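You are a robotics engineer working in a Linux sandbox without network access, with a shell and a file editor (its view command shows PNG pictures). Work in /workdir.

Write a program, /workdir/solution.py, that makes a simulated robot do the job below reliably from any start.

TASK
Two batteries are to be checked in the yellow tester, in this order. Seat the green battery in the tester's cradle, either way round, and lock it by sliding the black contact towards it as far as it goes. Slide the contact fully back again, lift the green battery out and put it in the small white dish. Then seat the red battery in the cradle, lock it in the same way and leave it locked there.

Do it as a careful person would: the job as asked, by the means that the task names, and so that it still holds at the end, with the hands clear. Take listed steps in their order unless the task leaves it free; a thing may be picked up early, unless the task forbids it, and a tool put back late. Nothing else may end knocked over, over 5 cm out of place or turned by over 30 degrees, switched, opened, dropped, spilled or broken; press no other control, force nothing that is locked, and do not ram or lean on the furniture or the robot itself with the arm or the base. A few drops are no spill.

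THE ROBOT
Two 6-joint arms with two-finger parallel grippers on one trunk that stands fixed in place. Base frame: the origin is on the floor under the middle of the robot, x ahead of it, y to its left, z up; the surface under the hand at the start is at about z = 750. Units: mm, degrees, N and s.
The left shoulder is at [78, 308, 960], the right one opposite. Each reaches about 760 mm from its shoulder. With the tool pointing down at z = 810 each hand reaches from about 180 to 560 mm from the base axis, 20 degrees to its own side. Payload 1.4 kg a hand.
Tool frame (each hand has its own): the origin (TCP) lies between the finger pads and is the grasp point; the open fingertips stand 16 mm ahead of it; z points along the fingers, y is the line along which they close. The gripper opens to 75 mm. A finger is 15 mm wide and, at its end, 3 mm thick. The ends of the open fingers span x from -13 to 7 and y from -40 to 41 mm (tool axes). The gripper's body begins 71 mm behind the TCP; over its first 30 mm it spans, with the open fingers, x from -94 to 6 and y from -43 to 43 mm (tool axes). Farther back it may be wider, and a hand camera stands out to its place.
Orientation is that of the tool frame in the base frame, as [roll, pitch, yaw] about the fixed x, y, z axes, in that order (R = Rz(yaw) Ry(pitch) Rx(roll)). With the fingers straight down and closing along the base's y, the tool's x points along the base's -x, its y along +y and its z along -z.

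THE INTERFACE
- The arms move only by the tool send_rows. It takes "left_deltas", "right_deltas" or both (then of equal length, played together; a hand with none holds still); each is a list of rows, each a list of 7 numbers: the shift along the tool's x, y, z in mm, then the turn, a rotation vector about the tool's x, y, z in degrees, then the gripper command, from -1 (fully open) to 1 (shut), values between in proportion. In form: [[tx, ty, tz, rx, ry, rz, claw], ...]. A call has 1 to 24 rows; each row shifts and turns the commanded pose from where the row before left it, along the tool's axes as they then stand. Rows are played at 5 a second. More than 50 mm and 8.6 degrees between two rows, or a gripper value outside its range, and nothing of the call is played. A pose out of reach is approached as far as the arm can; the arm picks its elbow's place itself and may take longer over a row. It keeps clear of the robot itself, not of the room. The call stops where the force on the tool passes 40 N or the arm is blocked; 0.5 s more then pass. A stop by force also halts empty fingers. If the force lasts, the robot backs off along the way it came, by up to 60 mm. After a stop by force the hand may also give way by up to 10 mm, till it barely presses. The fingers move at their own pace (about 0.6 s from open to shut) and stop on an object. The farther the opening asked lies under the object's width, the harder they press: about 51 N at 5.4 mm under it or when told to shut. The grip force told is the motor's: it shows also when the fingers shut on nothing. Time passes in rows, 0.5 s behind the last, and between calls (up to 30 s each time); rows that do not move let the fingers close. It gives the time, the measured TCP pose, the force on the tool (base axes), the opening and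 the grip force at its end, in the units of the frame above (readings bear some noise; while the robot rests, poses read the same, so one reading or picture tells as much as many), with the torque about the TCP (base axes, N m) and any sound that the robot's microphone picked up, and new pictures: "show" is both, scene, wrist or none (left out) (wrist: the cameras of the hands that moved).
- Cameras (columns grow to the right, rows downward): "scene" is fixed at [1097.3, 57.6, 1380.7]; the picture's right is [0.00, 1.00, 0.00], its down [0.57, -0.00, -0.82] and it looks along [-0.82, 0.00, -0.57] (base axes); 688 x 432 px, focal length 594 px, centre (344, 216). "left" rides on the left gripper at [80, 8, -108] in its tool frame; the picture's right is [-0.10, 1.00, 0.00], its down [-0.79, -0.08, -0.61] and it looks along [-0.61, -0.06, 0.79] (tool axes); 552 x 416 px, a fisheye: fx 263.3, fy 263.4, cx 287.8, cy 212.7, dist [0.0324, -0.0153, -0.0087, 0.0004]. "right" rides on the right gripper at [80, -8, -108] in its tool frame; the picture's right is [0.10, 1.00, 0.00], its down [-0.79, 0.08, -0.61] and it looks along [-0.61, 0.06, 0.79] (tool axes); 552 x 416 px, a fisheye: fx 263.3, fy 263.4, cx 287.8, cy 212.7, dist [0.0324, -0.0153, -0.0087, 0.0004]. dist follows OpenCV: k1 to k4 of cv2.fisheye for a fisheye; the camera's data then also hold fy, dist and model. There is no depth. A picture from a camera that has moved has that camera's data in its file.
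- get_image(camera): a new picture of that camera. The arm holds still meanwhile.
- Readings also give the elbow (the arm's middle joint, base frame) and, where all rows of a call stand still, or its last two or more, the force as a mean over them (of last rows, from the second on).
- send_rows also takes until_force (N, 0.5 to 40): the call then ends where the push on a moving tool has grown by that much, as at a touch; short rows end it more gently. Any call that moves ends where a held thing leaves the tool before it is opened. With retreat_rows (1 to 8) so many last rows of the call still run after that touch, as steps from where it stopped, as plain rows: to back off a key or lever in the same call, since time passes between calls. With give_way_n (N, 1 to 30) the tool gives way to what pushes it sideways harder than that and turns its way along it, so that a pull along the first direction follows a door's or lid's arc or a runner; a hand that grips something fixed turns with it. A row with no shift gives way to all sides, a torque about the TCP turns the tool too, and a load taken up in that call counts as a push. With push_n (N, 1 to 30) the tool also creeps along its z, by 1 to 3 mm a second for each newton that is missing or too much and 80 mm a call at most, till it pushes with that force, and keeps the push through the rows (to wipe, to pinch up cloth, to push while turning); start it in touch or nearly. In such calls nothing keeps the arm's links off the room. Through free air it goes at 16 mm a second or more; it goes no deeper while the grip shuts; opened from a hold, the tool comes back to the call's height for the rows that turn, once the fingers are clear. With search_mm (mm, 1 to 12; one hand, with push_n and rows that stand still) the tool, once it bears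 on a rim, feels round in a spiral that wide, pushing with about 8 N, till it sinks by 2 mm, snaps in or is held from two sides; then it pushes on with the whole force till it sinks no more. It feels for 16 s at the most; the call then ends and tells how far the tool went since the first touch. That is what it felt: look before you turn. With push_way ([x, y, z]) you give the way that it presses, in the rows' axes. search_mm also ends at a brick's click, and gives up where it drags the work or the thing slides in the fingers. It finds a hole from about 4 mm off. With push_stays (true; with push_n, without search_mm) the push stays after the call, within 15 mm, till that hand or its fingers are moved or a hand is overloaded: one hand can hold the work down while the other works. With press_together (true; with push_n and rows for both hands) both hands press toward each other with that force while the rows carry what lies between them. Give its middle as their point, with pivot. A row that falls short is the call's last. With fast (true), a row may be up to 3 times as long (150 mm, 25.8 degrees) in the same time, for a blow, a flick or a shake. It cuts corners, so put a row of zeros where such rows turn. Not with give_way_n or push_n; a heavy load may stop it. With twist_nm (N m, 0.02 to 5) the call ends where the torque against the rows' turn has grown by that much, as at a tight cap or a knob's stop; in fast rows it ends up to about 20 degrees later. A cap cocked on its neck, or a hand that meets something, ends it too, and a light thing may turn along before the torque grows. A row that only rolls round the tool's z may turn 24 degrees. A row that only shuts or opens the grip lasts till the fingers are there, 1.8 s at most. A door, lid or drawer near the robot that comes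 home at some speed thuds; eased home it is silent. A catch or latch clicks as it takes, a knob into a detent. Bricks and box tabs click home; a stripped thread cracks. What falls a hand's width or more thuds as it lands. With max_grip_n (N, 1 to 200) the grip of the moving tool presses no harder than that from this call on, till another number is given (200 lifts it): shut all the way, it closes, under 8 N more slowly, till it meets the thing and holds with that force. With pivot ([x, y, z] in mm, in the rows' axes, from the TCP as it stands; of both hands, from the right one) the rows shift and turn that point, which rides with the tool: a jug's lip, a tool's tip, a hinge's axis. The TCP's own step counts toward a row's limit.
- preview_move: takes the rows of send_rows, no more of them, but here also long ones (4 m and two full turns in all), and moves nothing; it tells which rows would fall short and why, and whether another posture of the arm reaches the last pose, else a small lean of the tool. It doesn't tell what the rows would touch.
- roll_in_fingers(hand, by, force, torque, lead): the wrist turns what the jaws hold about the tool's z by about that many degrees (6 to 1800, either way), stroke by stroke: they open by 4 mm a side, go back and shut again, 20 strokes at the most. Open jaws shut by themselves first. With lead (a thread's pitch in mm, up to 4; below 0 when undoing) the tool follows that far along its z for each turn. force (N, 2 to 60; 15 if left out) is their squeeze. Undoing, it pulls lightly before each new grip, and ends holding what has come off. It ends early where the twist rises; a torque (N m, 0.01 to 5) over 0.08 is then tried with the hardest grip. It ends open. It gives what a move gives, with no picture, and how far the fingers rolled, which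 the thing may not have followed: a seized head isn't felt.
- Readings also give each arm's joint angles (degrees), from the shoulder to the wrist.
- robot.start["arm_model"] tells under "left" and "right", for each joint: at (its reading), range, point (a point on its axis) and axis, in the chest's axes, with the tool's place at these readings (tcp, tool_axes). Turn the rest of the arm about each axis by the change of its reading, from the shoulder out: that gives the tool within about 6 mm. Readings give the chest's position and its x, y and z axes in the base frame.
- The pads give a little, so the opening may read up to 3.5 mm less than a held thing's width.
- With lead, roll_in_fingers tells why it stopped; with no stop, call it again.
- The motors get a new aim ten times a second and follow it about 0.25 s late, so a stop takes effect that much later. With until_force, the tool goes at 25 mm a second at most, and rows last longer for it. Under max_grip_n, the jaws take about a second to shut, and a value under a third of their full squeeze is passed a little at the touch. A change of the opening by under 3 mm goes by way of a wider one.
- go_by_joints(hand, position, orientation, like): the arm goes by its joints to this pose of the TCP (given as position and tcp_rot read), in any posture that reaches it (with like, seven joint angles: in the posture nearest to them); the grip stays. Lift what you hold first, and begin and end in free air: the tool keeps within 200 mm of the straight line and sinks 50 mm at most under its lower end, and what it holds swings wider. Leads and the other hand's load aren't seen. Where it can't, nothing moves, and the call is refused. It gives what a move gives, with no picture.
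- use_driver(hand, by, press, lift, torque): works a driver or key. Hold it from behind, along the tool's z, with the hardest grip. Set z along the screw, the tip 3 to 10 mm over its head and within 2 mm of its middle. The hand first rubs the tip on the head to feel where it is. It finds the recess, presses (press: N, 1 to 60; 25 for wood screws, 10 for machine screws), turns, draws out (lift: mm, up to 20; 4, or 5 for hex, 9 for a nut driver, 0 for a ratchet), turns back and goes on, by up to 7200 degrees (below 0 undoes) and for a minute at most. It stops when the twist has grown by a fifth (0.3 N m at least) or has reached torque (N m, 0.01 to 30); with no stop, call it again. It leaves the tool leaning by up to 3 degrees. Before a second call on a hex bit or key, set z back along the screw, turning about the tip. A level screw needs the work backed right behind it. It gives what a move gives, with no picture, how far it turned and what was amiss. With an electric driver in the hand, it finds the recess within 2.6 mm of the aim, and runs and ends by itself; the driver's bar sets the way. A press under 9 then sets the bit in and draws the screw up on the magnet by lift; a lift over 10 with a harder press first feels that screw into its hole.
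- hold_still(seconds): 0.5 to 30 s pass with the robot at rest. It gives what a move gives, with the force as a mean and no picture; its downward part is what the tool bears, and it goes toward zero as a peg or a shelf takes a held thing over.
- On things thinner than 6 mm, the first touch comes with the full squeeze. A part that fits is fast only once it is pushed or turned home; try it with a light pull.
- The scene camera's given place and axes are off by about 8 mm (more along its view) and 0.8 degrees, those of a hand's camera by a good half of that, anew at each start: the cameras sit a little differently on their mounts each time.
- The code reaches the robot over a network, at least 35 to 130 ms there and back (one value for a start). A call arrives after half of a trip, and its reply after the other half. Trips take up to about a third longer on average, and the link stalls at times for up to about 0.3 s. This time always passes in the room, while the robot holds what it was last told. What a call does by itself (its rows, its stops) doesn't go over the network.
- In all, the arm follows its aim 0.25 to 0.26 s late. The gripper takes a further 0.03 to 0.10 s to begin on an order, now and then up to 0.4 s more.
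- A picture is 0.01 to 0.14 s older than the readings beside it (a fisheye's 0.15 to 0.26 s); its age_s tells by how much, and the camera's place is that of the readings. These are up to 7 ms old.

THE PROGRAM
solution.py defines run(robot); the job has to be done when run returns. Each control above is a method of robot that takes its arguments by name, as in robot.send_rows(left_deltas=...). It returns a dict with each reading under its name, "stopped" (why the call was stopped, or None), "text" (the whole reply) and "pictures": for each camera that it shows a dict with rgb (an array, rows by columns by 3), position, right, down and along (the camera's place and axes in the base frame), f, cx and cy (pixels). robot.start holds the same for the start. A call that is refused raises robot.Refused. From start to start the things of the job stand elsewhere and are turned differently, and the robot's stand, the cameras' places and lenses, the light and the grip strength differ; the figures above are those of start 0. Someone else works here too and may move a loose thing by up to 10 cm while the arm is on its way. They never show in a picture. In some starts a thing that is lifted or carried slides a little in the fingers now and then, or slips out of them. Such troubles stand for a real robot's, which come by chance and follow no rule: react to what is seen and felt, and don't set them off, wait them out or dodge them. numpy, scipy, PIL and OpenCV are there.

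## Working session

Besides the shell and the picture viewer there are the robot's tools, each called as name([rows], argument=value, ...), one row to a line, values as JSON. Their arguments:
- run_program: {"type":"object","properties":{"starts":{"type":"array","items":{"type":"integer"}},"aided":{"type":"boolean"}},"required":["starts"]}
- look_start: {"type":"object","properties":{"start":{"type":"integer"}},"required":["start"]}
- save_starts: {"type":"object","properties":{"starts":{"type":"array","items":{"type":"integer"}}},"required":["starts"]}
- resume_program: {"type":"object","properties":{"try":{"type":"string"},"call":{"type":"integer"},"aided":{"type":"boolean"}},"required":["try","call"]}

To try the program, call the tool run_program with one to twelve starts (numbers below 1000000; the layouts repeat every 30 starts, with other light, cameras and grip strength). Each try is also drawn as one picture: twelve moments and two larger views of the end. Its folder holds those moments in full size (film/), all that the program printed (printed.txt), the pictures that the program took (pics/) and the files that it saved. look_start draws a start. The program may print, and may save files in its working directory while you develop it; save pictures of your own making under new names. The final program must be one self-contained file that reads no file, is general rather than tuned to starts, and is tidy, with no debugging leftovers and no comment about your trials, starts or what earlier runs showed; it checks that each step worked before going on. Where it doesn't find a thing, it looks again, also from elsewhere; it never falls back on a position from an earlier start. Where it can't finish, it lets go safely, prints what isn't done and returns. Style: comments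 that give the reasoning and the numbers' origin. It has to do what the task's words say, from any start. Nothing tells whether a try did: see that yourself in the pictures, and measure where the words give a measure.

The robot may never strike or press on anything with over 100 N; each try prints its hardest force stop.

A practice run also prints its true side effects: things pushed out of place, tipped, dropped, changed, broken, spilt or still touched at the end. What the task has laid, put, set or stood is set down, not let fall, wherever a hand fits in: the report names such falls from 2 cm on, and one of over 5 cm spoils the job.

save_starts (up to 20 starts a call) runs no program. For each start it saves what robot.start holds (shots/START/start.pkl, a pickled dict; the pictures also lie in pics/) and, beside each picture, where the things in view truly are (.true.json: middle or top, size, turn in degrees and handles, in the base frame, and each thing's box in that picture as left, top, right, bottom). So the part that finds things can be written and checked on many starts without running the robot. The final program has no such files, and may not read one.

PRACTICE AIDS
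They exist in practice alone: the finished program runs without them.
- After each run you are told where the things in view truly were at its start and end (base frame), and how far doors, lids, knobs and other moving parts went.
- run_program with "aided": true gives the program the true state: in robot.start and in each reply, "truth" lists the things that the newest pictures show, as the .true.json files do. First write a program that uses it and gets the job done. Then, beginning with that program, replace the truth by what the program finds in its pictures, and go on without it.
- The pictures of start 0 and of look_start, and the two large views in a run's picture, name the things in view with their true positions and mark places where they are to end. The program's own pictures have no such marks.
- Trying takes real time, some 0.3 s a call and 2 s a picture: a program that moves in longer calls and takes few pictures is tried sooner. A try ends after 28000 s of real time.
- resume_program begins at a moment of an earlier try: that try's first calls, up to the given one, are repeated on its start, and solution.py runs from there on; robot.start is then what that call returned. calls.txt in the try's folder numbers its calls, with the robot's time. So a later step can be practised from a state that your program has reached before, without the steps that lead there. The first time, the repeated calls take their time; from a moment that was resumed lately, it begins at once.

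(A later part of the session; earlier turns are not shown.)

View /workdir/runs/006_start0/film.png

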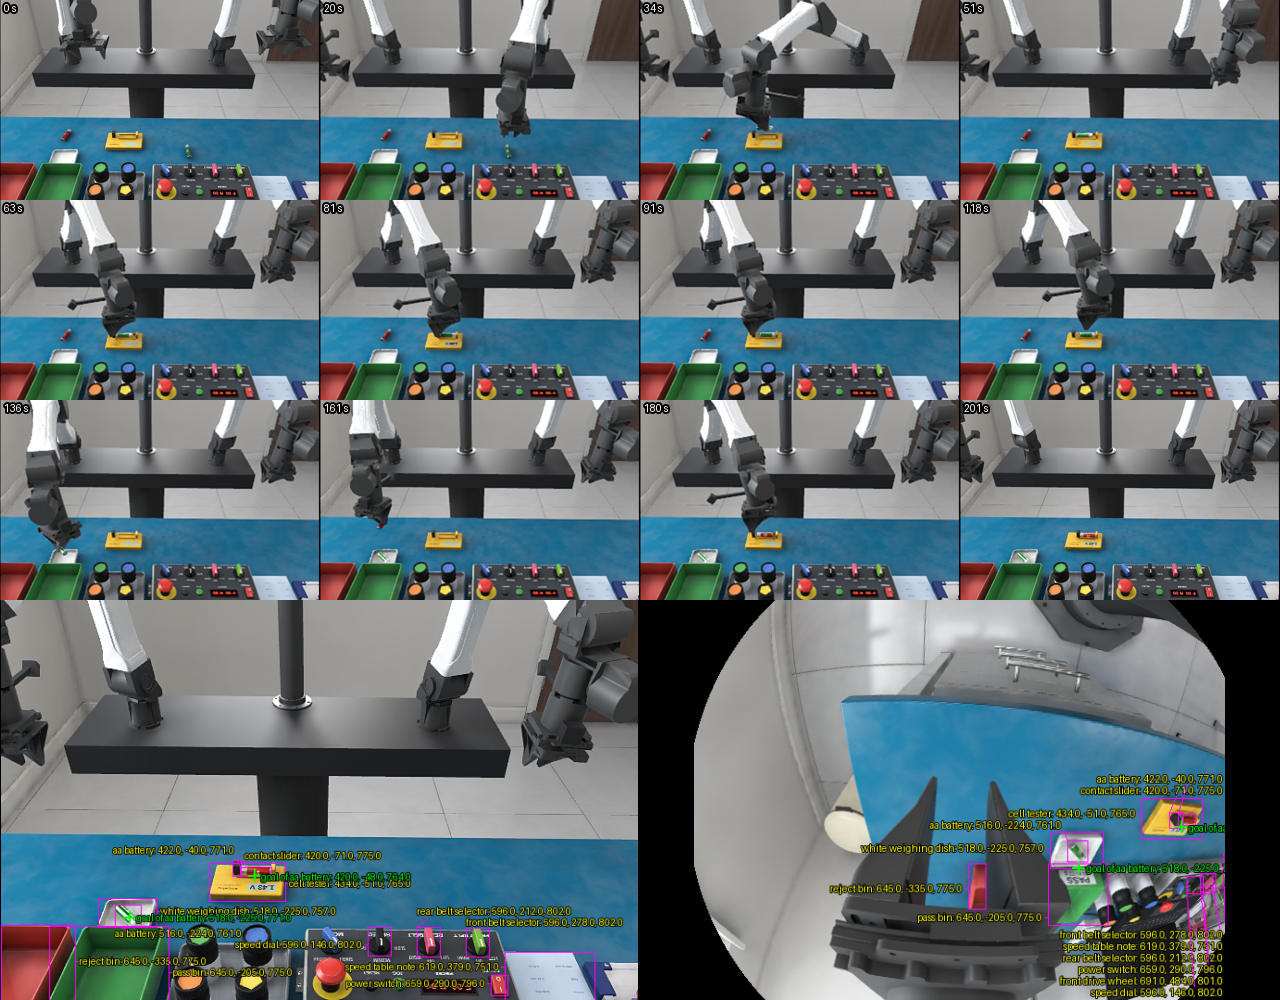

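```bash
cd /workdir; cut -c1-150 runs/006_start0/trace.txt
```

```text
  0 fit_tester [421.2 -52.3 771.6] yaw -0.5 dip 1.2 sup 0.95 seen 1.0
  0 fit_tester [449.  -58.8 770.8] yaw 179.2 dip -1.1 sup 0.71 seen 1.0
  0 find_dish (array([ 494., -236.,  750.]), 15)
  0 battery_patches [array([473.7, 149.2, 757.2])]
  0 battery_patches [array([ 396.9, -257.2,  757.2])]
  0 == seat ['green']
  0 == pick_up ['green']
  1     r to [ 300. -420.  900.] err [-2.2  0.  -1. ] rot [-0.2  0.6  0.1] w 75.0 t 7.8 
  3     l to [412.8 -53.7 864. ] err [-1.1  1.3 -2. ] rot [0.  0.3 0.1] w 75.0 t 14.7 
  3   posture yaw 90 pitch 20 roll 0 q [ 43.  48.  60.  58.  75. -45.]
  5 fit_tester [420.  -64.1 770.9] yaw -0.3 dip -0.7 sup 0.92 seen 1.0
  5 fit_tester [448.  -70.1 771.7] yaw 179.6 dip 0.5 sup 0.69 seen 1.0
  5   tip in T [-7.3  6.1 91.7] err -6.3 [3.4 0.7 0. ]
  6     l to [473.7 149.2 807.6] err [ 1.3 -0.8  1.5] rot [ 0.2 -0.5  0.1] w 29.7 t 19.7 
  6   posture yaw -177 pitch 11 roll 0 q [18. 41. 82. 45. 91. 22.]
  7 battery_patches [array([479. , 151.5, 771.2])]
  7 fit_battery [490.9 151.6 755.5] yaw 3.1 dip 0.3 sup 0.87 seen 1.0
  7 cap_first (array([479. , 150.9, 755.6]), -177)
  7 == grip_battery ['green', 30, 750.0]
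  8     l to [479.  150.9 772. ] err [-1.4  0.4 -1.1] rot [ 0.1  0.2 -0.2] w 29.7 t 22.2 
  9     l to [479.  150.9 742. ] err [-1.1  0.1  4.6] rot [-0.2  0.4  0.1] w 29.7 t 25.0 
 11 fit_battery [476.9 149.2 754.4] yaw -177.2 dip -0.2 sup 0.67 seen 1.0
 13     l to [478.4 150.4 797.6] err [-0.1  0.8 -2.6] rot [-0.1  0.3  0.1] w 13.2 t 29.8 
 14     l to [419.  -58.6 797.6] err [ 1.9  1.4 -0.7] rot [0.1 0.1 0.1] w 13.2 t 34.2 
 14   posture yaw 90 pitch 10 roll 0 q [ 45.  58.  54.  58.  81. -45.]
 15 fit_tester [418.2 -58.5 761.5] yaw -0.3 dip 0.0 sup 0.94 seen 0.88
 15   tip in T [ 2.6  1.4 35.4] err -3.79 [3.4 0.6 0. ]
 15 fit_battery [420.9 -55.4 805.8] yaw 90.2 dip -0.0 sup 0.69 seen 0.28
 15   held [ 0.7  0.  -6.5] [0.99, -0.01, -0.17]
 16     l to [418.2 -60.3 791. ] err [-0.1  1.3 -1.2] rot [ 0.   0.2 -0.1] w 13.2 t 35.6 
 17 fit_tester [417.7 -59.5 763.6] yaw -0.2 dip -0.0 sup 0.94 seen 0.85
 17   tip in T [ 0.4  0.5 26.2] err -3.41 [3.4 0.7 0. ]
 17 fit_battery [418.1 -57.3 796.5] yaw 90.1 dip 0.1 sup 0.77 seen 0.28
 17   held [ 0.6 -0.  -6.4] [0.99, -0.01, -0.17]
 18     l to [417.7 -61.2 778. ] err [1.2 0.3 0.9] rot [-0.2 -0.   0.2] w 13.2 t 37.2 
 19 fit_tester [417.7 -59.4 764.4] yaw -0.2 dip -0.1 sup 0.93 seen 0.84
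 19   tip in T [ 1.2 -1.4 14.5] err -3.86 [ 3.5  0.7 -0. ]
 19 fit_battery [418.5 -59.6 785. ] yaw 90.2 dip 2.3 sup 0.93 seen 0.3
 19   held [ 0.1 -0.4 -6.6] [0.99, -0.0, -0.14]
 20     l to [418.1 -60.7 760.5] err [ 0.7 -0.1  8.7] rot [0. 0. 0.] w 13.2 t 39.5 
 22 fit_tester [417.8 -59.2 764.1] yaw -0.2 dip -0.0 sup 0.94 seen 0.82
 22   tip in T [ 1.  -1.2  6.2] err -4.0 [ 3.5  0.7 -0. ]
 22 fit_battery [418.9 -60.4 777. ] yaw 92.0 dip 6.6 sup 0.86 seen 0.3
 22   held [-1.1  0.1 -6.7] [1.0, -0.04, -0.06]
 22 == release [22]
 24     l to [418.9 -60.5 797.6] err [-0.1 -0.1 -0.6] rot [ 0.1  0.1 -0. ] w 22.0 t 43.8 
 25 fit_tester [418.2 -59.3 765. ] yaw -0.2 dip 0.0 sup 0.91 seen 0.87
 25   tip in T [ 0.6 -1.4 32. ] err -5.0 [ 3.6  0.7 -0. ]
 25 battery_patches [array([ 563.8, -255.7,  771.2]), array([419. , -72. , 771.2])]
 25 fit_battery [419.3 -59.8 772.3] yaw 89.9 dip 0.4 sup 0.87 seen 1.0
 25 cap_first (array([419.3, -59.8, 772.3]), 90)
 25 fit_battery [419.3 -59.6 772.6] yaw 89.8 dip 0.3 sup 0.85 seen 1.0
 25 == slide [16.0]
 26     l to [418.7 -60.6 840. ] err [-3.1  2.  -3.7] rot [ 0.8  0.7 -0.1] w 22.0 t 45.6 
 28     l to [300. 420. 900.] err [-0.2 -0.6 -0.6] rot [-0.2  0.3 -0.3] w 22.0 t 52.3 
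 29     r to [418.2 -59.2 864. ] err [ 0.5 -0.7 -0.3] rot [-0.2  0.1 -0.2] w 75.0 t 57.1 
 29   posture yaw -90 pitch 10 roll 0 q [ 35.  38.  75.  61.  82. -54.]
 31 fit_tester [422.5 -53.7 764.7] yaw 1.2 dip 1.3 sup 0.98 seen 1.0
 31 fit_tester [450.6 -59.  764.3] yaw -178.7 dip -1.1 sup 0.71 seen 1.0
 31   tip in T [ -6.3 -10.3  98.5] err -1.19 [ 2.4 -1.3  0. ]
 32     r to [425.3 -74.5 797.6] err [-1.8  1.  -0.5] rot [-0.2  0.1 -0.1] w 30.1 t 59.3 
 32   posture yaw -89 pitch 10 roll 0 q [ 34.  44.  81.  52.  83. -57.]
 33 fit_tester [424.3 -50.9 763. ] yaw 1.1 dip -0.1 sup 0.89 seen 0.74
 33   tip in T [ -1.2 -22.6  34.2] err -0.11 [ 2.3 -1.2 -0. ]
 33 slider_travel 0.28
 34     r to [425.  -90.4 796. ] err [-0.7 -0.2 -0.1] rot [-0.1 -0.   0.1] w 30.1 t 61.1 
 35 fit_tester [423.9 -50.7 764.2] yaw 1.0 dip -0.1 sup 0.91 seen 0.6
 35   tip in T [ -0.2 -39.8  31.8] err -0.24 [ 2.2 -1.1 -0. ]
 36     r to [424.6 -90.2 778. ] err [-1.3 -1.6 -0.5] rot [-0.   0.2 -0.1] w 30.1 t 62.7 
 37     r to [424.6 -90.2 778. ] err [-0.8 -1.2 -0.6] rot [-0.3  0.1  0.1] w 30.1 t 63.9 
 38 fit_tester [422.6 -49.5 763.6] yaw 1.2 dip -0.1 sup 0.85 seen 0.46
 38   tip in T [  0.2 -41.9  13.8] err 0.17 [ 2.2 -1.  -0. ]
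 41     r to [424.2 -91.3 769.5] err [ 0.  -0.2  7.6] rot [-0.  0. -0.] w 13.9 t 67.9 
 42     r to [423.8 -73.6 769.5] err [ 0.2 -0.8  7.5] rot [-0.1 -0.  -0. ] w 13.9 t 69.9 
 43 fit_tester [423.6 -48.9 763.5] yaw 1.4 dip -0.0 sup 0.92 seen 0.65
 43   tip in T [ -0.2 -25.5  13.5] err 0.7 [ 2.1 -0.9 -0. ]
 43 slider_travel 16.45
 44     r to [423.7 -69.6 770. ] err [ 0. -4.  8.] rot [-0.5  0.3  0. ] w 14.1 t 71.4 
 45 fit_tester [423.3 -48.  764.5] yaw 1.4 dip -0.0 sup 0.91 seen 0.64
 45   tip in T [ -0.1 -25.5  13.6] err 0.23 [ 2.  -0.9 -0. ]
 45 slider_travel 16.42
 48     r to [423.8 -75.7 797.6] err [1.3 1.2 0.1] rot [ 0.1 -0.1 -0. ] w 29.9 t 76.4 
 49 fit_tester [423.4 -49.7 764.8] yaw 1.2 dip -0.1 sup 0.89 seen 0.65
 49   tip in T [  1.3 -24.8  32.8] err -0.62 [ 2.1 -0.8 -0. ]
 49 slider_travel 16.28
 49 == slide [0]
 50     r to [423.9 -74.7 797.6] err [ 1.5  0.3 -0.7] rot [-0.1  0.   0.1] w 29.9 t 77.8 
 50   posture yaw -89 pitch 10 roll 0 q [ 34.  44.  81.  51.  83. -57.]
 51 fit_tester [424.  -50.6 763.6] yaw 1.1 dip -0.1 sup 0.91 seen 0.66
 51   tip in T [  1.  -23.8  33.4] err -0.2 [ 2.1 -0.7 -0. ]
 51 slider_travel 16.29
 52     r to [424.4 -74.1 796. ] err [-0.1  0.3  0.7] rot [-0.1  0.1  0.1] w 29.9 t 79.1 
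 53 fit_tester [423.3 -49.9 764.1] yaw 1.1 dip -0.1 sup 0.9 seen 0.66
 53   tip in T [  0.5 -24.   32.7] err -0.24 [ 2.1 -0.6 -0. ]
 54     r to [423.8 -73.3 778. ] err [-1.8 -1.3 -1.5] rot [-0.2  0.3 -0.2] w 29.9 t 80.9 
 55     r to [423.8 -73.3 778. ] err [2.9 2.  1.1] rot [ 0.3 -0.5  0.2] w 29.9 t 82.2 
 56     r to [423.8 -73.3 778. ] err [-0.8 -1.2 -0.4] rot [ 0.1  0.2 -0.2] w 29.9 t 83.8 
 57 fit_tester [423.6 -50.  763.8] yaw 1.0 dip -0.1 sup 0.86 seen 0.58
 57   tip in T [ -1.1 -24.6  13.8] err -0.03 [ 2.1 -0.6 -0. ]
 60     r to [423.2 -74.5 769.7] err [-0.6 -0.9  7.1] rot [-0.1  0.1 -0.1] w 14.1 t 87.8 
 61     r to [423.5 -92.8 769.7] err [-0.5  1.6  7.3] rot [ 0.4 -0.3 -0.1] w 14.1 t 89.8 
 62 fit_tester [422.4 -51.1 763.5] yaw 0.8 dip -0.0 sup 0.91 seen 0.54
 62   tip in T [  0.  -40.   13.6] err 0.49 [ 2.1 -0.5 -0. ]
 62 slider_travel 1.23
 63     r to [423.5 -98.  770.2] err [-0.5  5.6  7.3] rot [ 0.9 -0.4 -0.1] w 14.1 t 91.3 
 64 fit_tester [422.4 -51.8 764.2] yaw 0.8 dip -0.1 sup 0.93 seen 0.54
 64   tip in T [  0.  -40.6  13.5] err 0.36 [ 2.  -0.4 -0. ]
 64 slider_travel 0.54
 65     r to [ 423.6 -102.5  770.1] err [-0.1  9.2  7.4] rot [ 1.5 -0.3 -0. ] w 14.1 t 92.8 
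 66 fit_tester [422.8 -52.6 764.2] yaw 0.7 dip -0.1 sup 0.91 seen 0.54
 66   tip in T [  0.1 -40.7  13.4] err 0.3 [ 1.8 -0.4 -0. ]
 66 slider_travel 0.53
 69     r to [423.3 -91.8 797.6] err [1.8 0.  0.9] rot [-0.  0.  0.] w 29.9 t 97.0 
 70 fit_tester [422.3 -51.6 763.4] yaw 0.9 dip -0.0 sup 0.92 seen 0.56
 70   tip in T [  2.2 -40.3  35.1] err 0.83 [ 1.9 -0.4 -0. ]
 70 slider_travel 0.7
 70 == put_in_dish ['green']
 70 == pick_up ['green']
 71     r to [419.3 -59.8 807.6] err [ 0.3  0.5 -0.1] rot [ 0.  -0.2 -0.1] w 29.9 t 107.1 
 71   posture yaw -90 pitch 10 roll 0 q [ 36.  43.  80.  52.  83. -54.]
 72 fit_tester [421.6 -50.1 764.9] yaw 1.1 dip 0.0 sup 0.91 seen 0.84
 72   tip in T [-2.1 -9.3 42.6] err -0.1 [ 2.1 -0.4 -0. ]
 72 battery_patches [array([421.6, -42.5, 771.2])]
 72 fit_battery [421.4 -41.6 770.5] yaw 90.9 dip 0.1 sup 0.91 seen 1.0
 72 cap_first (array([421.4, -41.6, 770.5]), 91)
 73     r to [421.4 -41.6 807.6] err [ 1.6 -0.9 -0.4] rot [ 0.2  0.  -0.5] w 29.9 t 118.0 
 73   posture yaw -90 pitch 10 roll 0 q [ 37.  46.  75.  54.  83. -53.]
 74 fit_tester [422.5 -49.5 763.8] yaw 1.1 dip 0.1 sup 0.92 seen 0.91
 74   tip in T [ 0.6  6.9 43.4] err 0.13 [ 2.2 -0.4 -0. ]
 74 battery_patches [array([415.8, -42.9, 771.2])]
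 74 fit_battery [422.3 -41.2 770.9] yaw 91.1 dip -0.0 sup 0.89 seen 1.0
 74 cap_first (array([422.3, -41.2, 770.9]), 91)
 74 == grip_battery ['green', 21, 768.5]
 75     r to [422.3 -41.2 790.5] err [ 0.1 -1.3  0.2] rot [-0.   0.  -0.3] w 20.9 t 119.8 
 76     r to [422.3 -41.2 760.5] err [ 0.5 -0.4  9.7] rot [-0.   0.  -0.1] w 20.9 t 122.6 
 78 fit_battery [421.9 -41.5 771.1] yaw 91.2 dip 0.1 sup 0.87 seen 1.0
 80     r to [423.1 -42.3 797.6] err [ 1.1  0.7 -0.9] rot [ 0.  -0.1  0.1] w 13.0 t 126.8 
 81     r to [ 494.  -236.   797.6] err [-1.1 -1.1 -0.6] rot [-0.1  0.1 -0.2] w 13.0 t 130.6 
 81   posture yaw -120 pitch 10 roll 0 q [ 10.  45.  80.  50.  85. -49.]
 82 fit_dish None
 82 find_dish (array([ 512., -232.,  750.]), 82)
 82 fit_dish [ 518.8 -225.5  746.5] yaw 94.1 dip -0.1 sup 0.91 seen 0.84
 83     r to [ 518.8 -225.5  797.6] err [-1.   0.1 -0.3] rot [-0.1  0.1 -0. ] w 13.0 t 135.7 
 83   posture yaw -131 pitch 10 roll 0 q [ 11.  51.  69.  53.  86. -38.]
 84 fit_dish [ 518.3 -224.4  748. ] yaw 94.7 dip -0.3 sup 1.0 seen 0.86
 84 fit_battery [ 518.6 -225.5  797.9] yaw 48.0 dip 0.2 sup 0.88 seen 0.57
 84   held [-0.5 -0.7 -0.5] [-0.98, -0.02, 0.17]
 85     r to [ 517.6 -224.3  772. ] err [-0.5  1.1 -0. ] rot [0.  0.4 0.1] w 13.0 t 137.8 
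 86 fit_dish [ 518.6 -224.2  747.6] yaw 94.6 dip -0.4 sup 1.0 seen 0.79
 86 fit_battery [ 517.4 -223.5  772.8] yaw 48.5 dip 0.5 sup 0.88 seen 0.57
 86   held [-0.2 -0.4 -0.8] [-0.98, -0.01, 0.18]
 87     r to [ 518.2 -223.9  742.1] err [-0.1 -1.  16. ] rot [-0.1  0.1 -0.4] w 13.0 t 140.8 
 88 == release [24]
 90     r to [ 517.9 -224.2  797.6] err [1.4 0.  0.3] rot [ 0.  -0.3 -0. ] w 24.0 t 145.2 
 91 fit_dish [ 519.3 -225.8  748.9] yaw 94.5 dip -0.3 sup 1.0 seen 0.86
 91 battery_patches [array([ 511. , -231.4,  771.2])]
 91 fit_battery [ 516.5 -224.7  760.3] yaw 48.7 dip 0.1 sup 0.87 seen 1.0
 91 cap_first (array([ 516.5, -224.7,  760.3]), 49)
 91 == seat ['red']
 91 == pick_up ['red']
 92     r to [ 396.9 -257.2  807.6] err [0.4 2.8 1.1] rot [ 0.4 -0.2  0.3] w 29.9 t 150.7 
 92   posture yaw 168 pitch 10 roll 0 q [  8.  24. 112.  35.  95.  20.]
 93 battery_patches [array([ 403. , -250.8,  771.2])]
 93 fit_battery [ 405.6 -250.4  754. ] yaw 168.7 dip -0.8 sup 0.87 seen 1.0
 93 cap_first (array([ 405.6, -250.4,  754. ]), 169)
 93 == grip_battery ['red', 30, 750.0]
 94     r to [ 405.6 -250.5  772. ] err [-0.6 -1.5 -0.8] rot [-0.3  0.1 -0. ] w 29.9 t 153.2 
 95     r to [ 405.6 -250.4  742. ] err [-2.3 -0.5  7. ] rot [0.1 0.1 0. ] w 29.9 t 156.0 
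 97 fit_battery [ 408.1 -248.9  752.9] yaw 168.4 dip -1.2 sup 0.8 seen 1.0
 99     r to [ 403.2 -251.9  797.6] err [ 0.2 -0.   0.7] rot [ 0.2 -0.   0. ] w 13.2 t 160.8 
100     r to [422.6 -49.4 797.6] err [-1.5  0.  -1.4] rot [-0.1  0.1 -0. ] w 13.2 t 165.6 
100   posture yaw -89 pitch 10 roll 0 q [ 37.  46.  78.  52.  83. -54.]
101 fit_tester [421.7 -48.9 763.3] yaw 1.3 dip 0.0 sup 0.95 seen 0.91
101   tip in T [-0.7 -0.5 32.9] err 0.84 [ 2.3 -0.5 -0. ]
101 fit_battery [421.2 -45.4 800.4] yaw -89.1 dip -0.8 sup 1.0 seen 0.28
101   held [-4.5 -0.1 -2.7] [0.98, 0.0, -0.19]
102     r to [421.7 -52.9 791. ] err [-1.3 -0.6 -1.7] rot [-0.2  0.2  0.1] w 13.2 t 167.1 
103 fit_tester [423.4 -51.3 764.9] yaw 0.9 dip -0.0 sup 0.95 seen 0.87
103   tip in T [-2.9 -2.1 24.4] err -0.01 [ 2.3 -0.4 -0. ]
103 fit_battery [420.5 -49.3 791.8] yaw -88.9 dip -0.9 sup 1.0 seen 0.28
103   held [-4.7 -0.2 -2.6] [0.98, 0.01, -0.19]
104     r to [423.3 -55.4 778. ] err [-2.2 -0.2 -0.4] rot [-0.1  0.1  0.1] w 13.2 t 168.6 
105     r to [423.3 -55.4 778. ] err [-1.7 -0.1 -0.8] rot [-0.2  0.2  0.1] w 13.2 t 169.8 
106 fit_tester [423.4 -51.1 763.8] yaw 0.9 dip 0.0 sup 0.93 seen 0.81
106   tip in T [-1.9 -4.4 13.4] err 0.17 [ 2.3 -0.5 -0. ]
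106 fit_battery [421.5 -51.4 780.7] yaw -88.5 dip -1.0 sup 1.0 seen 0.28
106   held [-4.7 -0.  -2.5] [0.98, -0.0, -0.19]
107     r to [423.5 -55.3 760.5] err [-1.1 -1.   9.1] rot [-0.   0.2 -0.1] w 13.2 t 172.0 
109 fit_tester [423.7 -50.  764.3] yaw 0.9 dip -0.0 sup 0.94 seen 0.75
109   tip in T [-1.5 -5.9  6.4] err -0.1 [ 2.1 -0.4 -0. ]
109 fit_battery [422.8 -51.3 773.7] yaw -89.5 dip 0.4 sup 0.81 seen 0.35
109   held [-5.  -0.6 -2.4] [0.99, 0.01, -0.16]
109 == release [22]
111     r to [422.6 -56.3 797.6] err [1.8 0.7 1.5] rot [ 0.2 -0.3 -0. ] w 22.0 t 176.3 
112 fit_tester [423.3 -51.1 764.3] yaw 0.8 dip 0.0 sup 0.93 seen 0.84
112   tip in T [ 1.  -4.5 34.7] err -0.44 [ 2.2 -0.4 -0. ]
112 battery_patches [array([422.8, -42.8, 771.2])]
112 fit_battery [422.4 -43.  772.1] yaw 91.3 dip -0.3 sup 0.87 seen 1.0
112 cap_first (array([422.7, -54.9, 772.1]), -89)
112 fit_battery [422.7 -55.3 772.5] yaw -88.7 dip 0.1 sup 0.87 seen 1.0
112 == slide [16.0]
113     r to [423.7 -76.1 797.6] err [ 0.9 -0.6  1.2] rot [-0.   0.   0.1] w 30.1 t 178.0 
113   posture yaw -89 pitch 10 roll 0 q [ 34.  43.  83.  51.  83. -57.]
114 fit_tester [422.8 -50.9 763.7] yaw 0.7 dip -0.0 sup 0.87 seen 0.68
114   tip in T [  1.4 -25.7  35.1] err -0.12 [ 2.  -0.4 -0. ]
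114 slider_travel 0.35
115     r to [423.3 -90.4 796. ] err [ 0.3 -0.8  0.9] rot [-0.3  0.   0.1] w 30.1 t 179.8 
116 fit_tester [422.3 -51.5 763.6] yaw 0.8 dip -0.0 sup 0.87 seen 0.59
116   tip in T [  0.6 -39.7  33.3] err 0.24 [ 2.  -0.4 -0. ]
117     r to [422.9 -90.9 778. ] err [-1.  -0.1 -0.7] rot [ 0.  -0.  -0.3] w 30.1 t 181.6 
118 fit_tester [422.1 -51.  763.4] yaw 0.8 dip 0.0 sup 0.87 seen 0.48
118   tip in T [ -0.8 -40.1  13.8] err 0.77 [ 2.1 -0.4 -0. ]
121     r to [422.2 -91.3 768.1] err [-0.1  0.2  7.7] rot [ 0.  -0.1  0.1] w 14.1 t 185.5 
122     r to [422.  -73.6 768.1] err [-0.  -0.4  8. ] rot [-0.1 -0.1  0.1] w 14.1 t 187.6 
123 fit_tester [421.7 -49.9 764. ] yaw 0.5 dip -0.0 sup 0.89 seen 0.66
123   tip in T [  0.1 -24.1  12.1] err 0.73 [ 2.  -0.4 -0. ]
123 slider_travel 16.49
124     r to [421.9 -69.6 768.1] err [-0.2 -4.   8.2] rot [-0.4  0.2  0. ] w 14.1 t 189.1 
125 fit_tester [421.4 -49.4 764.1] yaw 0.6 dip 0.0 sup 0.93 seen 0.65
125   tip in T [  0.1 -24.2  12.2] err 0.68 [ 2.  -0.5 -0. ]
125 slider_travel 16.61
128     r to [422.5 -74.3 797.6] err [0.8 0.7 0.4] rot [ 0.  -0.1  0.1] w 29.9 t 193.2 
129 fit_tester [422.  -50.1 765.1] yaw 0.4 dip -0.0 sup 0.92 seen 0.66
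129   tip in T [  1.1 -23.5  32.9] err -0.43 [ 2.1 -0.4 -0. ]
129 slider_travel 16.3
129 == recover []
131     r to [423.3 -74.7 840. ] err [ 0.4 -0.6  0.5] rot [ 0. -0. -0.] w 29.9 t 196.0 
132     r to [ 300. -420.  900.] err [ 0.7 -0.2 -2.6] rot [0.2 0.3 0.1] w 29.9 t 200.8 
132 >>>> Done.
```

run_program(starts=[1,4,12,22,25,17], aided=true)

```text
start 1: the program ran to its end; ended at 178 s after 126 calls; force stops 0; side effects: none; picture: runs/007_start1/film.png
truly, at the start (base frame, mm): aa battery middle [411.0, 70.0, 757.0], turned -134.0 degrees; tester cradle top [371.0, -47.0, 764.0], turned -90.0 degrees; contact slider middle [371.0, -86.0, 775.0], slid to 0.0 (shut 0.0, open 16.0); white weighing dish middle [438.0, -221.0, 757.0], turned 68.0 degrees; aa battery middle [311.0, -90.0, 757.0], turned 108.0 degrees; cell tester middle [385.0, -50.0, 765.0], turned -90.0 degrees; mode dial middle [546.0, 81.0, 802.0], turned to 0.0 degrees (shut 0.0, open 60.0); speed dial middle [546.0, 146.0, 802.0], turned to 90.0 degrees (shut 0.0, open 180.0); rear belt selector middle [546.0, 212.0, 802.0], turned to 0.0 degrees (shut -45.0, open 45.0); blue-spot cap middle [561.0, -17.0, 821.0], turned -90.0 degrees; emergency stop button middle [608.0, 79.0, 819.0], slid to 0.0 (shut 0.0, open 6.0); blue-topped cylinder middle [561.0, -17.0, 789.0], turned -90.0 degrees; green-spot cap middle [561.0, -89.0, 821.0], turned -40.0 degrees; front belt selector middle [546.0, 278.0, 802.0], turned to 0.0 degrees (shut -45.0, open 45.0); reset button middle [609.0, 130.0, 794.0], slid to -0.0 (shut 0.0, open 3.0); jog button middle [609.0, 165.0, 794.0], slid to -0.0 (shut 0.0, open 3.0)
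truly, at the end (base frame, mm): aa battery middle [440.0, -225.0, 761.0], turned -111.0 degrees; tester cradle top [370.0, -48.0, 764.0], turned -91.0 degrees; contact slider middle [370.0, -71.0, 775.0], slid to 16.0 (shut 0.0, open 16.0); white weighing dish middle [438.0, -221.0, 757.0], turned 68.0 degrees; aa battery middle [370.0, -40.0, 771.0], turned -91.0 degrees; front belt selector middle [546.0, 278.0, 802.0], turned to 0.0 degrees (shut -45.0, open 45.0); speed table note middle [569.0, 379.0, 751.0], its own corners [[517.0, 429.0, 750.0], [517.0, 329.0, 750.0], [622.0, 329.0, 750.0], [622.0, 429.0, 750.0]], 100% lying open; rear belt selector middle [546.0, 212.0, 802.0], turned to 0.0 degrees (shut -45.0, open 45.0); reject bin middle [595.0, -335.0, 775.0], turned -90.0 degrees; power switch middle [609.0, 290.0, 796.0], turned to 11.0 degrees (shut -11.0, open 11.0); front drive wheel middle [641.0, 484.0, 801.0], turned to 0.0 degrees (shut 0.0, open 360.0); sensor lead middle [634.0, 472.0, 759.0]; speed dial middle [546.0, 146.0, 802.0], turned to 90.0 degrees (shut 0.0, open 180.0); pass bin middle [595.0, -205.0, 775.0], turned -90.0 degrees; pin note middle [662.0, 389.0, 750.0], its own corners [[638.0, 430.0, 750.0], [655.0, 342.0, 750.0], [686.0, 348.0, 750.0], [668.0, 436.0, 750.0]], 100% lying open; cell tester middle [384.0, -51.0, 765.0], turned -91.0 degrees
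truly, parts that move: contact slider slides from 0 (shut) to 16 (open) mm: 0 at the start, 0 to 16.1 on the way, 16 at the end; mode dial turns from 0 (shut) to 60 (open) degrees: 0 at the start, 0 to 0 on the way, 0 at the end; speed dial turns from 0 (shut) to 180 (open) degrees: 90 at the start, 90 to 90 on the way, 90 at the end; rear belt selector turns from -45 (shut) to 45 (open) degrees: 0 at the start, 0 to 0 on the way, 0 at the end; emergency stop button slides from 0 (shut) to 6 (open) mm: 0 at the start, 0 to 0 on the way, 0 at the end; front belt selector turns from -45 (shut) to 45 (open) degrees: 0 at the start, 0 to 0 on the way, 0 at the end; reset button slides from 0 (shut) to 3 (open) mm: -0 at the start, -0 to -0 on the way, -0 at the end; jog button slides from 0 (shut) to 3 (open) mm: -0 at the start, -0 to -0 on the way, -0 at the end
[126] Done.

start 4: the program ran to its end; ended at 178 s after 123 calls; force stops 0; side effects: none; picture: runs/007_start4/film.png
truly, at the start (base frame, mm): aa battery middle [524.0, -7.0, 757.0], turned -124.0 degrees; tester cradle top [421.0, -47.0, 764.0], turned -90.0 degrees; contact slider middle [421.0, -86.0, 775.0], slid to 0.0 (shut 0.0, open 16.0); white weighing dish middle [508.0, -338.0, 757.0], turned 91.0 degrees; aa battery middle [326.0, -144.0, 757.0], turned 174.0 degrees; cell tester middle [435.0, -50.0, 765.0], turned -90.0 degrees; mode dial middle [596.0, 81.0, 802.0], turned to 0.0 degrees (shut 0.0, open 60.0); speed dial middle [596.0, 146.0, 802.0], turned to 90.0 degrees (shut 0.0, open 180.0); blue-spot cap middle [611.0, -17.0, 821.0], turned -90.0 degrees; rear belt selector middle [596.0, 212.0, 802.0], turned to 0.0 degrees (shut -45.0, open 45.0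); blue-topped cylinder middle [611.0, -17.0, 789.0], turned -90.0 degrees; green-spot cap middle [611.0, -89.0, 821.0], turned -40.0 degrees; emergency stop button middle [658.0, 79.0, 819.0], slid to 0.0 (shut 0.0, open 6.0); front belt selector middle [596.0, 278.0, 802.0], turned to 0.0 degrees (shut -45.0, open 45.0); green-topped cylinder middle [611.0, -89.0, 789.0], turned -40.0 degrees; reset button middle [659.0, 130.0, 794.0], slid to -0.0 (shut 0.0, open 3.0)
truly, at the end (base frame, mm): aa battery middle [508.0, -342.0, 761.0], turned -89.0 degrees; tester cradle top [422.0, -47.0, 764.0], turned -90.0 degrees; contact slider middle [422.0, -70.0, 775.0], slid to 16.0 (shut 0.0, open 16.0); white weighing dish middle [508.0, -338.0, 757.0], turned 91.0 degrees; aa battery middle [420.0, -39.0, 771.0], turned -90.0 degrees; front belt selector middle [596.0, 278.0, 802.0], turned to 0.0 degrees (shut -45.0, open 45.0); speed table note middle [619.0, 379.0, 751.0], its own corners [[567.0, 429.0, 750.0], [567.0, 329.0, 750.0], [672.0, 329.0, 750.0], [672.0, 429.0, 750.0]], 100% lying open; rear belt selector middle [596.0, 212.0, 802.0], turned to 0.0 degrees (shut -45.0, open 45.0); reject bin middle [645.0, -335.0, 775.0], turned -90.0 degrees; power switch middle [659.0, 290.0, 796.0], turned to 11.0 degrees (shut -11.0, open 11.0); front drive wheel middle [691.0, 484.0, 801.0], turned to 0.0 degrees (shut 0.0, open 360.0); speed dial middle [596.0, 146.0, 802.0], turned to 90.0 degrees (shut 0.0, open 180.0); cell tester middle [436.0, -50.0, 765.0], turned -90.0 degrees; pass bin middle [645.0, -205.0, 775.0], turned -90.0 degrees
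truly, parts that move: contact slider slides from 0 (shut) to 16 (open) mm: 0 at the start, 0 to 16.1 on the way, 16 at the end; mode dial turns from 0 (shut) to 60 (open) degrees: 0 at the start, 0 to 0 on the way, 0 at the end; speed dial turns from 0 (shut) to 180 (open) degrees: 90 at the start, 90 to 90 on the way, 90 at the end; rear belt selector turns from -45 (shut) to 45 (open) degrees: 0 at the start, 0 to 0 on the way, 0 at the end; emergency stop button slides from 0 (shut) to 6 (open) mm: 0 at the start, 0 to 0 on the way, 0 at the end; front belt selector turns from -45 (shut) to 45 (open) degrees: 0 at the start, 0 to 0 on the way, 0 at the end; reset button slides from 0 (shut) to 3 (open) mm: -0 at the start, -0 to -0 on the way, -0 at the end; power switch turns from -11 (shut) to 11 (open) degrees: 11 at the start, 11 to 11 on the way, 11 at the end
[123] Done.

start 12: the program ran to its end; ended at 234 s after 147 calls; force stops 0; side effects: none; picture: runs/007_start12/film.png
truly, at the start (base frame, mm): aa battery middle [555.0, 117.0, 757.0], turned -80.0 degrees; tester cradle top [471.0, 53.0, 764.0], turned -90.0 degrees; contact slider middle [471.0, 14.0, 775.0], slid to 0.0 (shut 0.0, open 16.0); white weighing dish middle [542.0, -233.0, 757.0], turned 150.0 degrees; aa battery middle [453.0, -150.0, 757.0], turned -72.0 degrees; cell tester middle [485.0, 50.0, 765.0], turned -90.0 degrees; front belt selector middle [646.0, 378.0, 802.0], turned to 0.0 degrees (shut -45.0, open 45.0); rear belt selector middle [646.0, 312.0, 802.0], turned to 0.0 degrees (shut -45.0, open 45.0); speed table note middle [669.0, 479.0, 751.0], its own corners [[617.0, 529.0, 750.0], [617.0, 429.0, 750.0], [722.0, 429.0, 750.0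], [722.0, 529.0, 750.0]], 100% lying open
truly, at the end (base frame, mm): aa battery middle [545.0, -232.0, 761.0], turned -121.0 degrees; tester cradle top [468.0, 36.0, 764.0], turned -87.0 degrees; contact slider middle [470.0, -3.0, 775.0], slid to -0.0 (shut 0.0, open 16.0); white weighing dish middle [548.0, -231.0, 757.0], turned 149.0 degrees; aa battery middle [453.0, -150.0, 757.0], turned -72.0 degrees; front belt selector middle [646.0, 378.0, 802.0], turned to 0.0 degrees (shut -45.0, open 45.0); rear belt selector middle [646.0, 312.0, 802.0], turned to 0.0 degrees (shut -45.0, open 45.0); speed dial middle [646.0, 246.0, 802.0], turned to 90.0 degrees (shut 0.0, open 180.0); speed table note middle [669.0, 479.0, 751.0], its own corners [[617.0, 529.0, 750.0], [617.0, 429.0, 750.0], [722.0, 429.0, 750.0], [722.0, 529.0, 750.0]], 100% lying open; power switch middle [709.0, 390.0, 796.0], turned to 11.0 degrees (shut -11.0, open 11.0); mode dial middle [646.0, 181.0, 802.0], turned to 0.0 degrees (shut 0.0, open 60.0)
truly, parts that move: contact slider slides from 0 (shut) to 16 (open) mm: 0 at the start, 0 to 16.1 on the way, -0 at the end; front belt selector turns from -45 (shut) to 45 (open) degrees: 0 at the start, 0 to 0 on the way, 0 at the end; rear belt selector turns from -45 (shut) to 45 (open) degrees: 0 at the start, 0 to 0 on the way, 0 at the end; mode dial turns from 0 (shut) to 60 (open) degrees: 0 at the start, 0 to 0 on the way, 0 at the end; speed dial turns from 0 (shut) to 180 (open) degrees: 90 at the start, 90 to 90 on the way, 90 at the end; emergency stop button slides from 0 (shut) to 6 (open) mm: 0 at the start, 0 to 0 on the way, 0 at the end; power switch turns from -11 (shut) to 11 (open) degrees: 11 at the start, 11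 to 11 on the way, 11 at the end
[83] put the green battery in the dish: the battery did not go down into the dish
[91] put the green battery in the dish: the battery did not go down into the dish
[99] put the green battery in the dish: the battery did not go down into the dish
[107] put the green battery in the dish: the battery did not go down into the dish
[115] put the green battery in the dish: the battery did not go down into the dish
[123] put the green battery in the dish: the battery did not go down into the dish
[131] put the green battery in the dish: the battery did not go down into the dish
[139] put the green battery in the dish: the battery did not go down into the dish
[147] Not done: put the green battery in the dish; seat the red battery; lock the red battery

start 22: the program ran to its end; ended at 186 s after 132 calls; force stops 0; side effects: none; picture: runs/007_start22/film.png
truly, at the start (base frame, mm): aa battery middle [417.0, 242.0, 757.0], turned 104.0 degrees; tester cradle top [371.0, 53.0, 764.0], turned -90.0 degrees; contact slider middle [371.0, 14.0, 775.0], slid to 0.0 (shut 0.0, open 16.0); white weighing dish middle [423.0, -205.0, 757.0], turned -172.0 degrees; aa battery middle [274.0, -28.0, 757.0], turned 32.0 degrees; cell tester middle [385.0, 50.0, 765.0], turned -90.0 degrees; green-spot cap middle [561.0, 11.0, 821.0], turned -40.0 degrees; pass bin middle [595.0, -105.0, 775.0], turned -90.0 degrees; reject bin middle [595.0, -235.0, 775.0], turned -90.0 degrees; green-topped cylinder middle [561.0, 11.0, 789.0], turned -40.0 degrees; blue-spot cap middle [561.0, 83.0, 821.0], turned -90.0 degrees; orange-spot cap middle [629.0, 11.0, 821.0], turned 60.0 degrees; blue-topped cylinder middle [561.0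, 83.0, 789.0], turned -90.0 degrees; orange-topped cylinder middle [629.0, 11.0, 789.0], turned 60.0 degrees; front belt selector middle [546.0, 378.0, 802.0], turned to 0.0 degrees (shut -45.0, open 45.0); grey test piece tray middle [595.0, 47.0, 759.0], turned -90.0 degrees
truly, at the end (base frame, mm): aa battery middle [426.0, -210.0, 761.0], turned 49.0 degrees; tester cradle top [370.0, 53.0, 764.0], turned -90.0 degrees; contact slider middle [370.0, 30.0, 775.0], slid to 16.0 (shut 0.0, open 16.0); white weighing dish middle [423.0, -205.0, 757.0], turned -172.0 degrees; aa battery middle [371.0, 61.0, 771.0], turned 90.0 degrees; front belt selector middle [546.0, 378.0, 802.0], turned to 0.0 degrees (shut -45.0, open 45.0); rear belt selector middle [546.0, 312.0, 802.0], turned to 0.0 degrees (shut -45.0, open 45.0); speed table note middle [569.0, 479.0, 751.0], its own corners [[517.0, 529.0, 750.0], [517.0, 429.0, 750.0], [622.0, 429.0, 750.0], [622.0, 529.0, 750.0]], 100% lying open; speed dial middle [546.0, 246.0, 802.0], turned to 90.0 degrees (shut 0.0, open 180.0); power switch middle [609.0, 390.0, 796.0], turned to 11.0 degrees (shut -11.0, open 11.0); mode dial middle [546.0, 181.0, 802.0], turned to 0.0 degrees (shut 0.0, open 60.0); jog button middle [609.0, 265.0, 794.0], slid to -0.0 (shut 0.0, open 3.0); reject bin middle [595.0, -235.0, 775.0], turned -90.0 degrees; reset button middle [609.0, 230.0, 794.0], slid to -0.0 (shut 0.0, open 3.0); front drive wheel middle [641.0, 584.0, 801.0], turned to 0.0 degrees (shut 0.0, open 360.0); emergency stop button middle [608.0, 179.0, 819.0], slid to 0.0 (shut 0.0, open 6.0)
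truly, parts that move: contact slider slides from 0 (shut) to 16 (open) mm: 0 at the start, 0 to 16.1 on the way, 16 at the end; front belt selector turns from -45 (shut) to 45 (open) degrees: 0 at the start, 0 to 0 on the way, 0 at the end; rear belt selector turns from -45 (shut) to 45 (open) degrees: 0 at the start, 0 to 0 on the way, 0 at the end; power switch turns from -11 (shut) to 11 (open) degrees: 11 at the start, 11 to 11 on the way, 11 at the end; speed dial turns from 0 (shut) to 180 (open) degrees: 90 at the start, 90 to 90 on the way, 90 at the end; mode dial turns from 0 (shut) to 60 (open) degrees: 0 at the start, 0 to 0 on the way, 0 at the end; emergency stop button slides from 0 (shut) to 6 (open) mm: 0 at the start, 0 to 0 on the way, 0 at the end; jog button slides from 0 (shut) to 3 (open) mm: -0 at the start, -0 to -0 on the way, -0 at the end
[132] Done.

start 25: the program ran to its end; ended at 236 s after 155 calls; force stops 0; side effects: none; picture: runs/007_start25/film.png
truly, at the start (base frame, mm): aa battery middle [533.0, 93.0, 757.0], turned 16.0 degrees; tester cradle top [471.0, -47.0, 764.0], turned -90.0 degrees; contact slider middle [471.0, -86.0, 775.0], slid to 0.0 (shut 0.0, open 16.0); white weighing dish middle [525.0, -235.0, 757.0], turned 32.0 degrees; aa battery middle [415.0, -297.0, 757.0], turned 13.0 degrees; cell tester middle [485.0, -50.0, 765.0], turned -90.0 degrees; front belt selector middle [646.0, 278.0, 802.0], turned to 0.0 degrees (shut -45.0, open 45.0); green-spot cap middle [661.0, -89.0, 821.0], turned -40.0 degrees; speed table note middle [669.0, 379.0, 751.0], its own corners [[617.0, 429.0, 750.0], [617.0, 329.0, 750.0], [722.0, 329.0, 750.0], [722.0, 429.0, 750.0]], 100%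 lying open; green-topped cylinder middle [661.0, -89.0, 789.0], turned -40.0 degrees; rear belt selector middle [646.0, 212.0, 802.0], turned to 0.0 degrees (shut -45.0, open 45.0); pass bin middle [695.0, -205.0, 775.0], turned -90.0 degrees; reject bin middle [695.0, -335.0, 775.0], turned -90.0 degrees
truly, at the end (base frame, mm): aa battery middle [529.0, -237.0, 761.0], turned -102.0 degrees; tester cradle top [472.0, -47.0, 764.0], turned -91.0 degrees; contact slider middle [471.0, -69.0, 775.0], slid to 16.0 (shut 0.0, open 16.0); white weighing dish middle [526.0, -235.0, 757.0], turned 32.0 degrees; aa battery middle [471.0, -39.0, 771.0], turned 89.0 degrees; front belt selector middle [646.0, 278.0, 802.0], turned to 0.0 degrees (shut -45.0, open 45.0); speed table note middle [669.0, 379.0, 751.0], its own corners [[617.0, 429.0, 750.0], [617.0, 329.0, 750.0], [722.0, 329.0, 750.0], [722.0, 429.0, 750.0]], 100% lying open; rear belt selector middle [646.0, 212.0, 802.0], turned to 0.0 degrees (shut -45.0, open 45.0); reject bin middle [695.0, -335.0, 775.0], turned -90.0 degrees; cell tester middle [486.0, -50.0, 765.0], turned -91.0 degrees; power switch middle [709.0, 290.0, 796.0], turned to 11.0 degrees (shut -11.0, open 11.0)
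truly, parts that move: contact slider slides from 0 (shut) to 16 (open) mm: 0 at the start, 0 to 16.1 on the way, 16 at the end; front belt selector turns from -45 (shut) to 45 (open) degrees: 0 at the start, 0 to 0 on the way, 0 at the end; rear belt selector turns from -45 (shut) to 45 (open) degrees: 0 at the start, 0 to 0 on the way, 0 at the end; mode dial turns from 0 (shut) to 60 (open) degrees: 0 at the start, 0 to 0 on the way, 0 at the end; speed dial turns from 0 (shut) to 180 (open) degrees: 90 at the start, 90 to 90 on the way, 90 at the end; emergency stop button slides from 0 (shut) to 6 (open) mm: 0 at the start, 0 to 0 on the way, 0 at the end; reset button slides from 0 (shut) to 3 (open) mm: -0 at the start, -0 to -0 on the way, -0 at the end; jog button slides from 0 (shut) to 3 (open) mm: -0 at the start, -0 to -0 on the way, -0 at the end
[90] put the green battery in the dish: the battery did not go down into the dish
[98] put the green battery in the dish: the battery did not go down into the dish
[155] Done.

start 17: the program ran to its end; ended at 233 s after 159 calls; force stops 0; side effects: none; picture: runs/007_start17/film.png
truly, at the start (base frame, mm): aa battery middle [520.0, 4.0, 757.0], turned -41.0 degrees; tester cradle top [421.0, -47.0, 764.0], turned -90.0 degrees; contact slider middle [421.0, -86.0, 775.0], slid to 0.0 (shut 0.0, open 16.0); white weighing dish middle [511.0, -339.0, 757.0], turned 1.0 degrees; aa battery middle [353.0, -134.0, 757.0], turned 50.0 degrees; cell tester middle [435.0, -50.0, 765.0], turned -90.0 degrees; mode dial middle [596.0, 81.0, 802.0], turned to 0.0 degrees (shut 0.0, open 60.0); speed dial middle [596.0, 146.0, 802.0], turned to 90.0 degrees (shut 0.0, open 180.0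); blue-spot cap middle [611.0, -17.0, 821.0], turned -90.0 degrees; green-spot cap middle [611.0, -89.0, 821.0], turned -40.0 degrees; rear belt selector middle [596.0, 212.0, 802.0], turned to 0.0 degrees (shut -45.0, open 45.0); blue-topped cylinder middle [611.0, -17.0, 789.0], turned -90.0 degrees; green-topped cylinder middle [611.0, -89.0, 789.0], turned -40.0 degrees; pass bin middle [645.0, -205.0, 775.0], turned -90.0 degrees; front belt selector middle [596.0, 278.0, 802.0], turned to 0.0 degrees (shut -45.0, open 45.0); reset button middle [659.0, 130.0, 794.0], slid to -0.0 (shut 0.0, open 3.0)
truly, at the end (base frame, mm): aa battery middle [517.0, -340.0, 761.0], turned -89.0 degrees; tester cradle top [423.0, -47.0, 764.0], turned -90.0 degrees; contact slider middle [423.0, -69.0, 775.0], slid to 16.0 (shut 0.0, open 16.0); white weighing dish middle [513.0, -340.0, 757.0], turned 1.0 degrees; aa battery middle [422.0, -39.0, 771.0], turned 90.0 degrees; front belt selector middle [596.0, 278.0, 802.0], turned to 0.0 degrees (shut -45.0, open 45.0); speed table note middle [619.0, 379.0, 751.0], its own corners [[567.0, 429.0, 750.0], [567.0, 329.0, 750.0], [672.0, 329.0, 750.0], [672.0, 429.0, 750.0]], 100% lying open; rear belt selector middle [596.0, 212.0, 802.0], turned to 0.0 degrees (shut -45.0, open 45.0); reject bin middle [645.0, -335.0, 775.0], turned -90.0 degrees; power switch middle [659.0, 290.0, 796.0], turned to 11.0 degrees (shut -11.0, open 11.0); front drive wheel middle [691.0, 484.0, 801.0], turned to 0.0 degrees (shut 0.0, open 360.0); speed dial middle [596.0, 146.0, 802.0], turned to 90.0 degrees (shut 0.0, open 180.0); cell tester middle [437.0, -50.0, 765.0], turned -90.0 degrees; pass bin middle [645.0, -205.0, 775.0], turned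 -90.0 degrees
truly, parts that move: contact slider slides from 0 (shut) to 16 (open) mm: 0 at the start, 0 to 16 on the way, 16 at the end; mode dial turns from 0 (shut) to 60 (open) degrees: 0 at the start, 0 to 0 on the way, 0 at the end; speed dial turns from 0 (shut) to 180 (open) degrees: 90 at the start, 90 to 90 on the way, 90 at the end; rear belt selector turns from -45 (shut) to 45 (open) degrees: 0 at the start, 0 to 0 on the way, 0 at the end; front belt selector turns from -45 (shut) to 45 (open) degrees: 0 at the start, 0 to 0 on the way, 0 at the end; reset button slides from 0 (shut) to 3 (open) mm: -0 at the start, -0 to -0 on the way, -0 at the end; jog button slides from 0 (shut) to 3 (open) mm: -0 at the start, -0 to -0 on the way, -0 at the end; emergency stop button slides from 0 (shut) to 6 (open) mm: 0 at the start, 0 to 0 on the way, 0 at the end
[91] put the green battery in the dish: the green battery does not lie in the dish
[159] Done.
```

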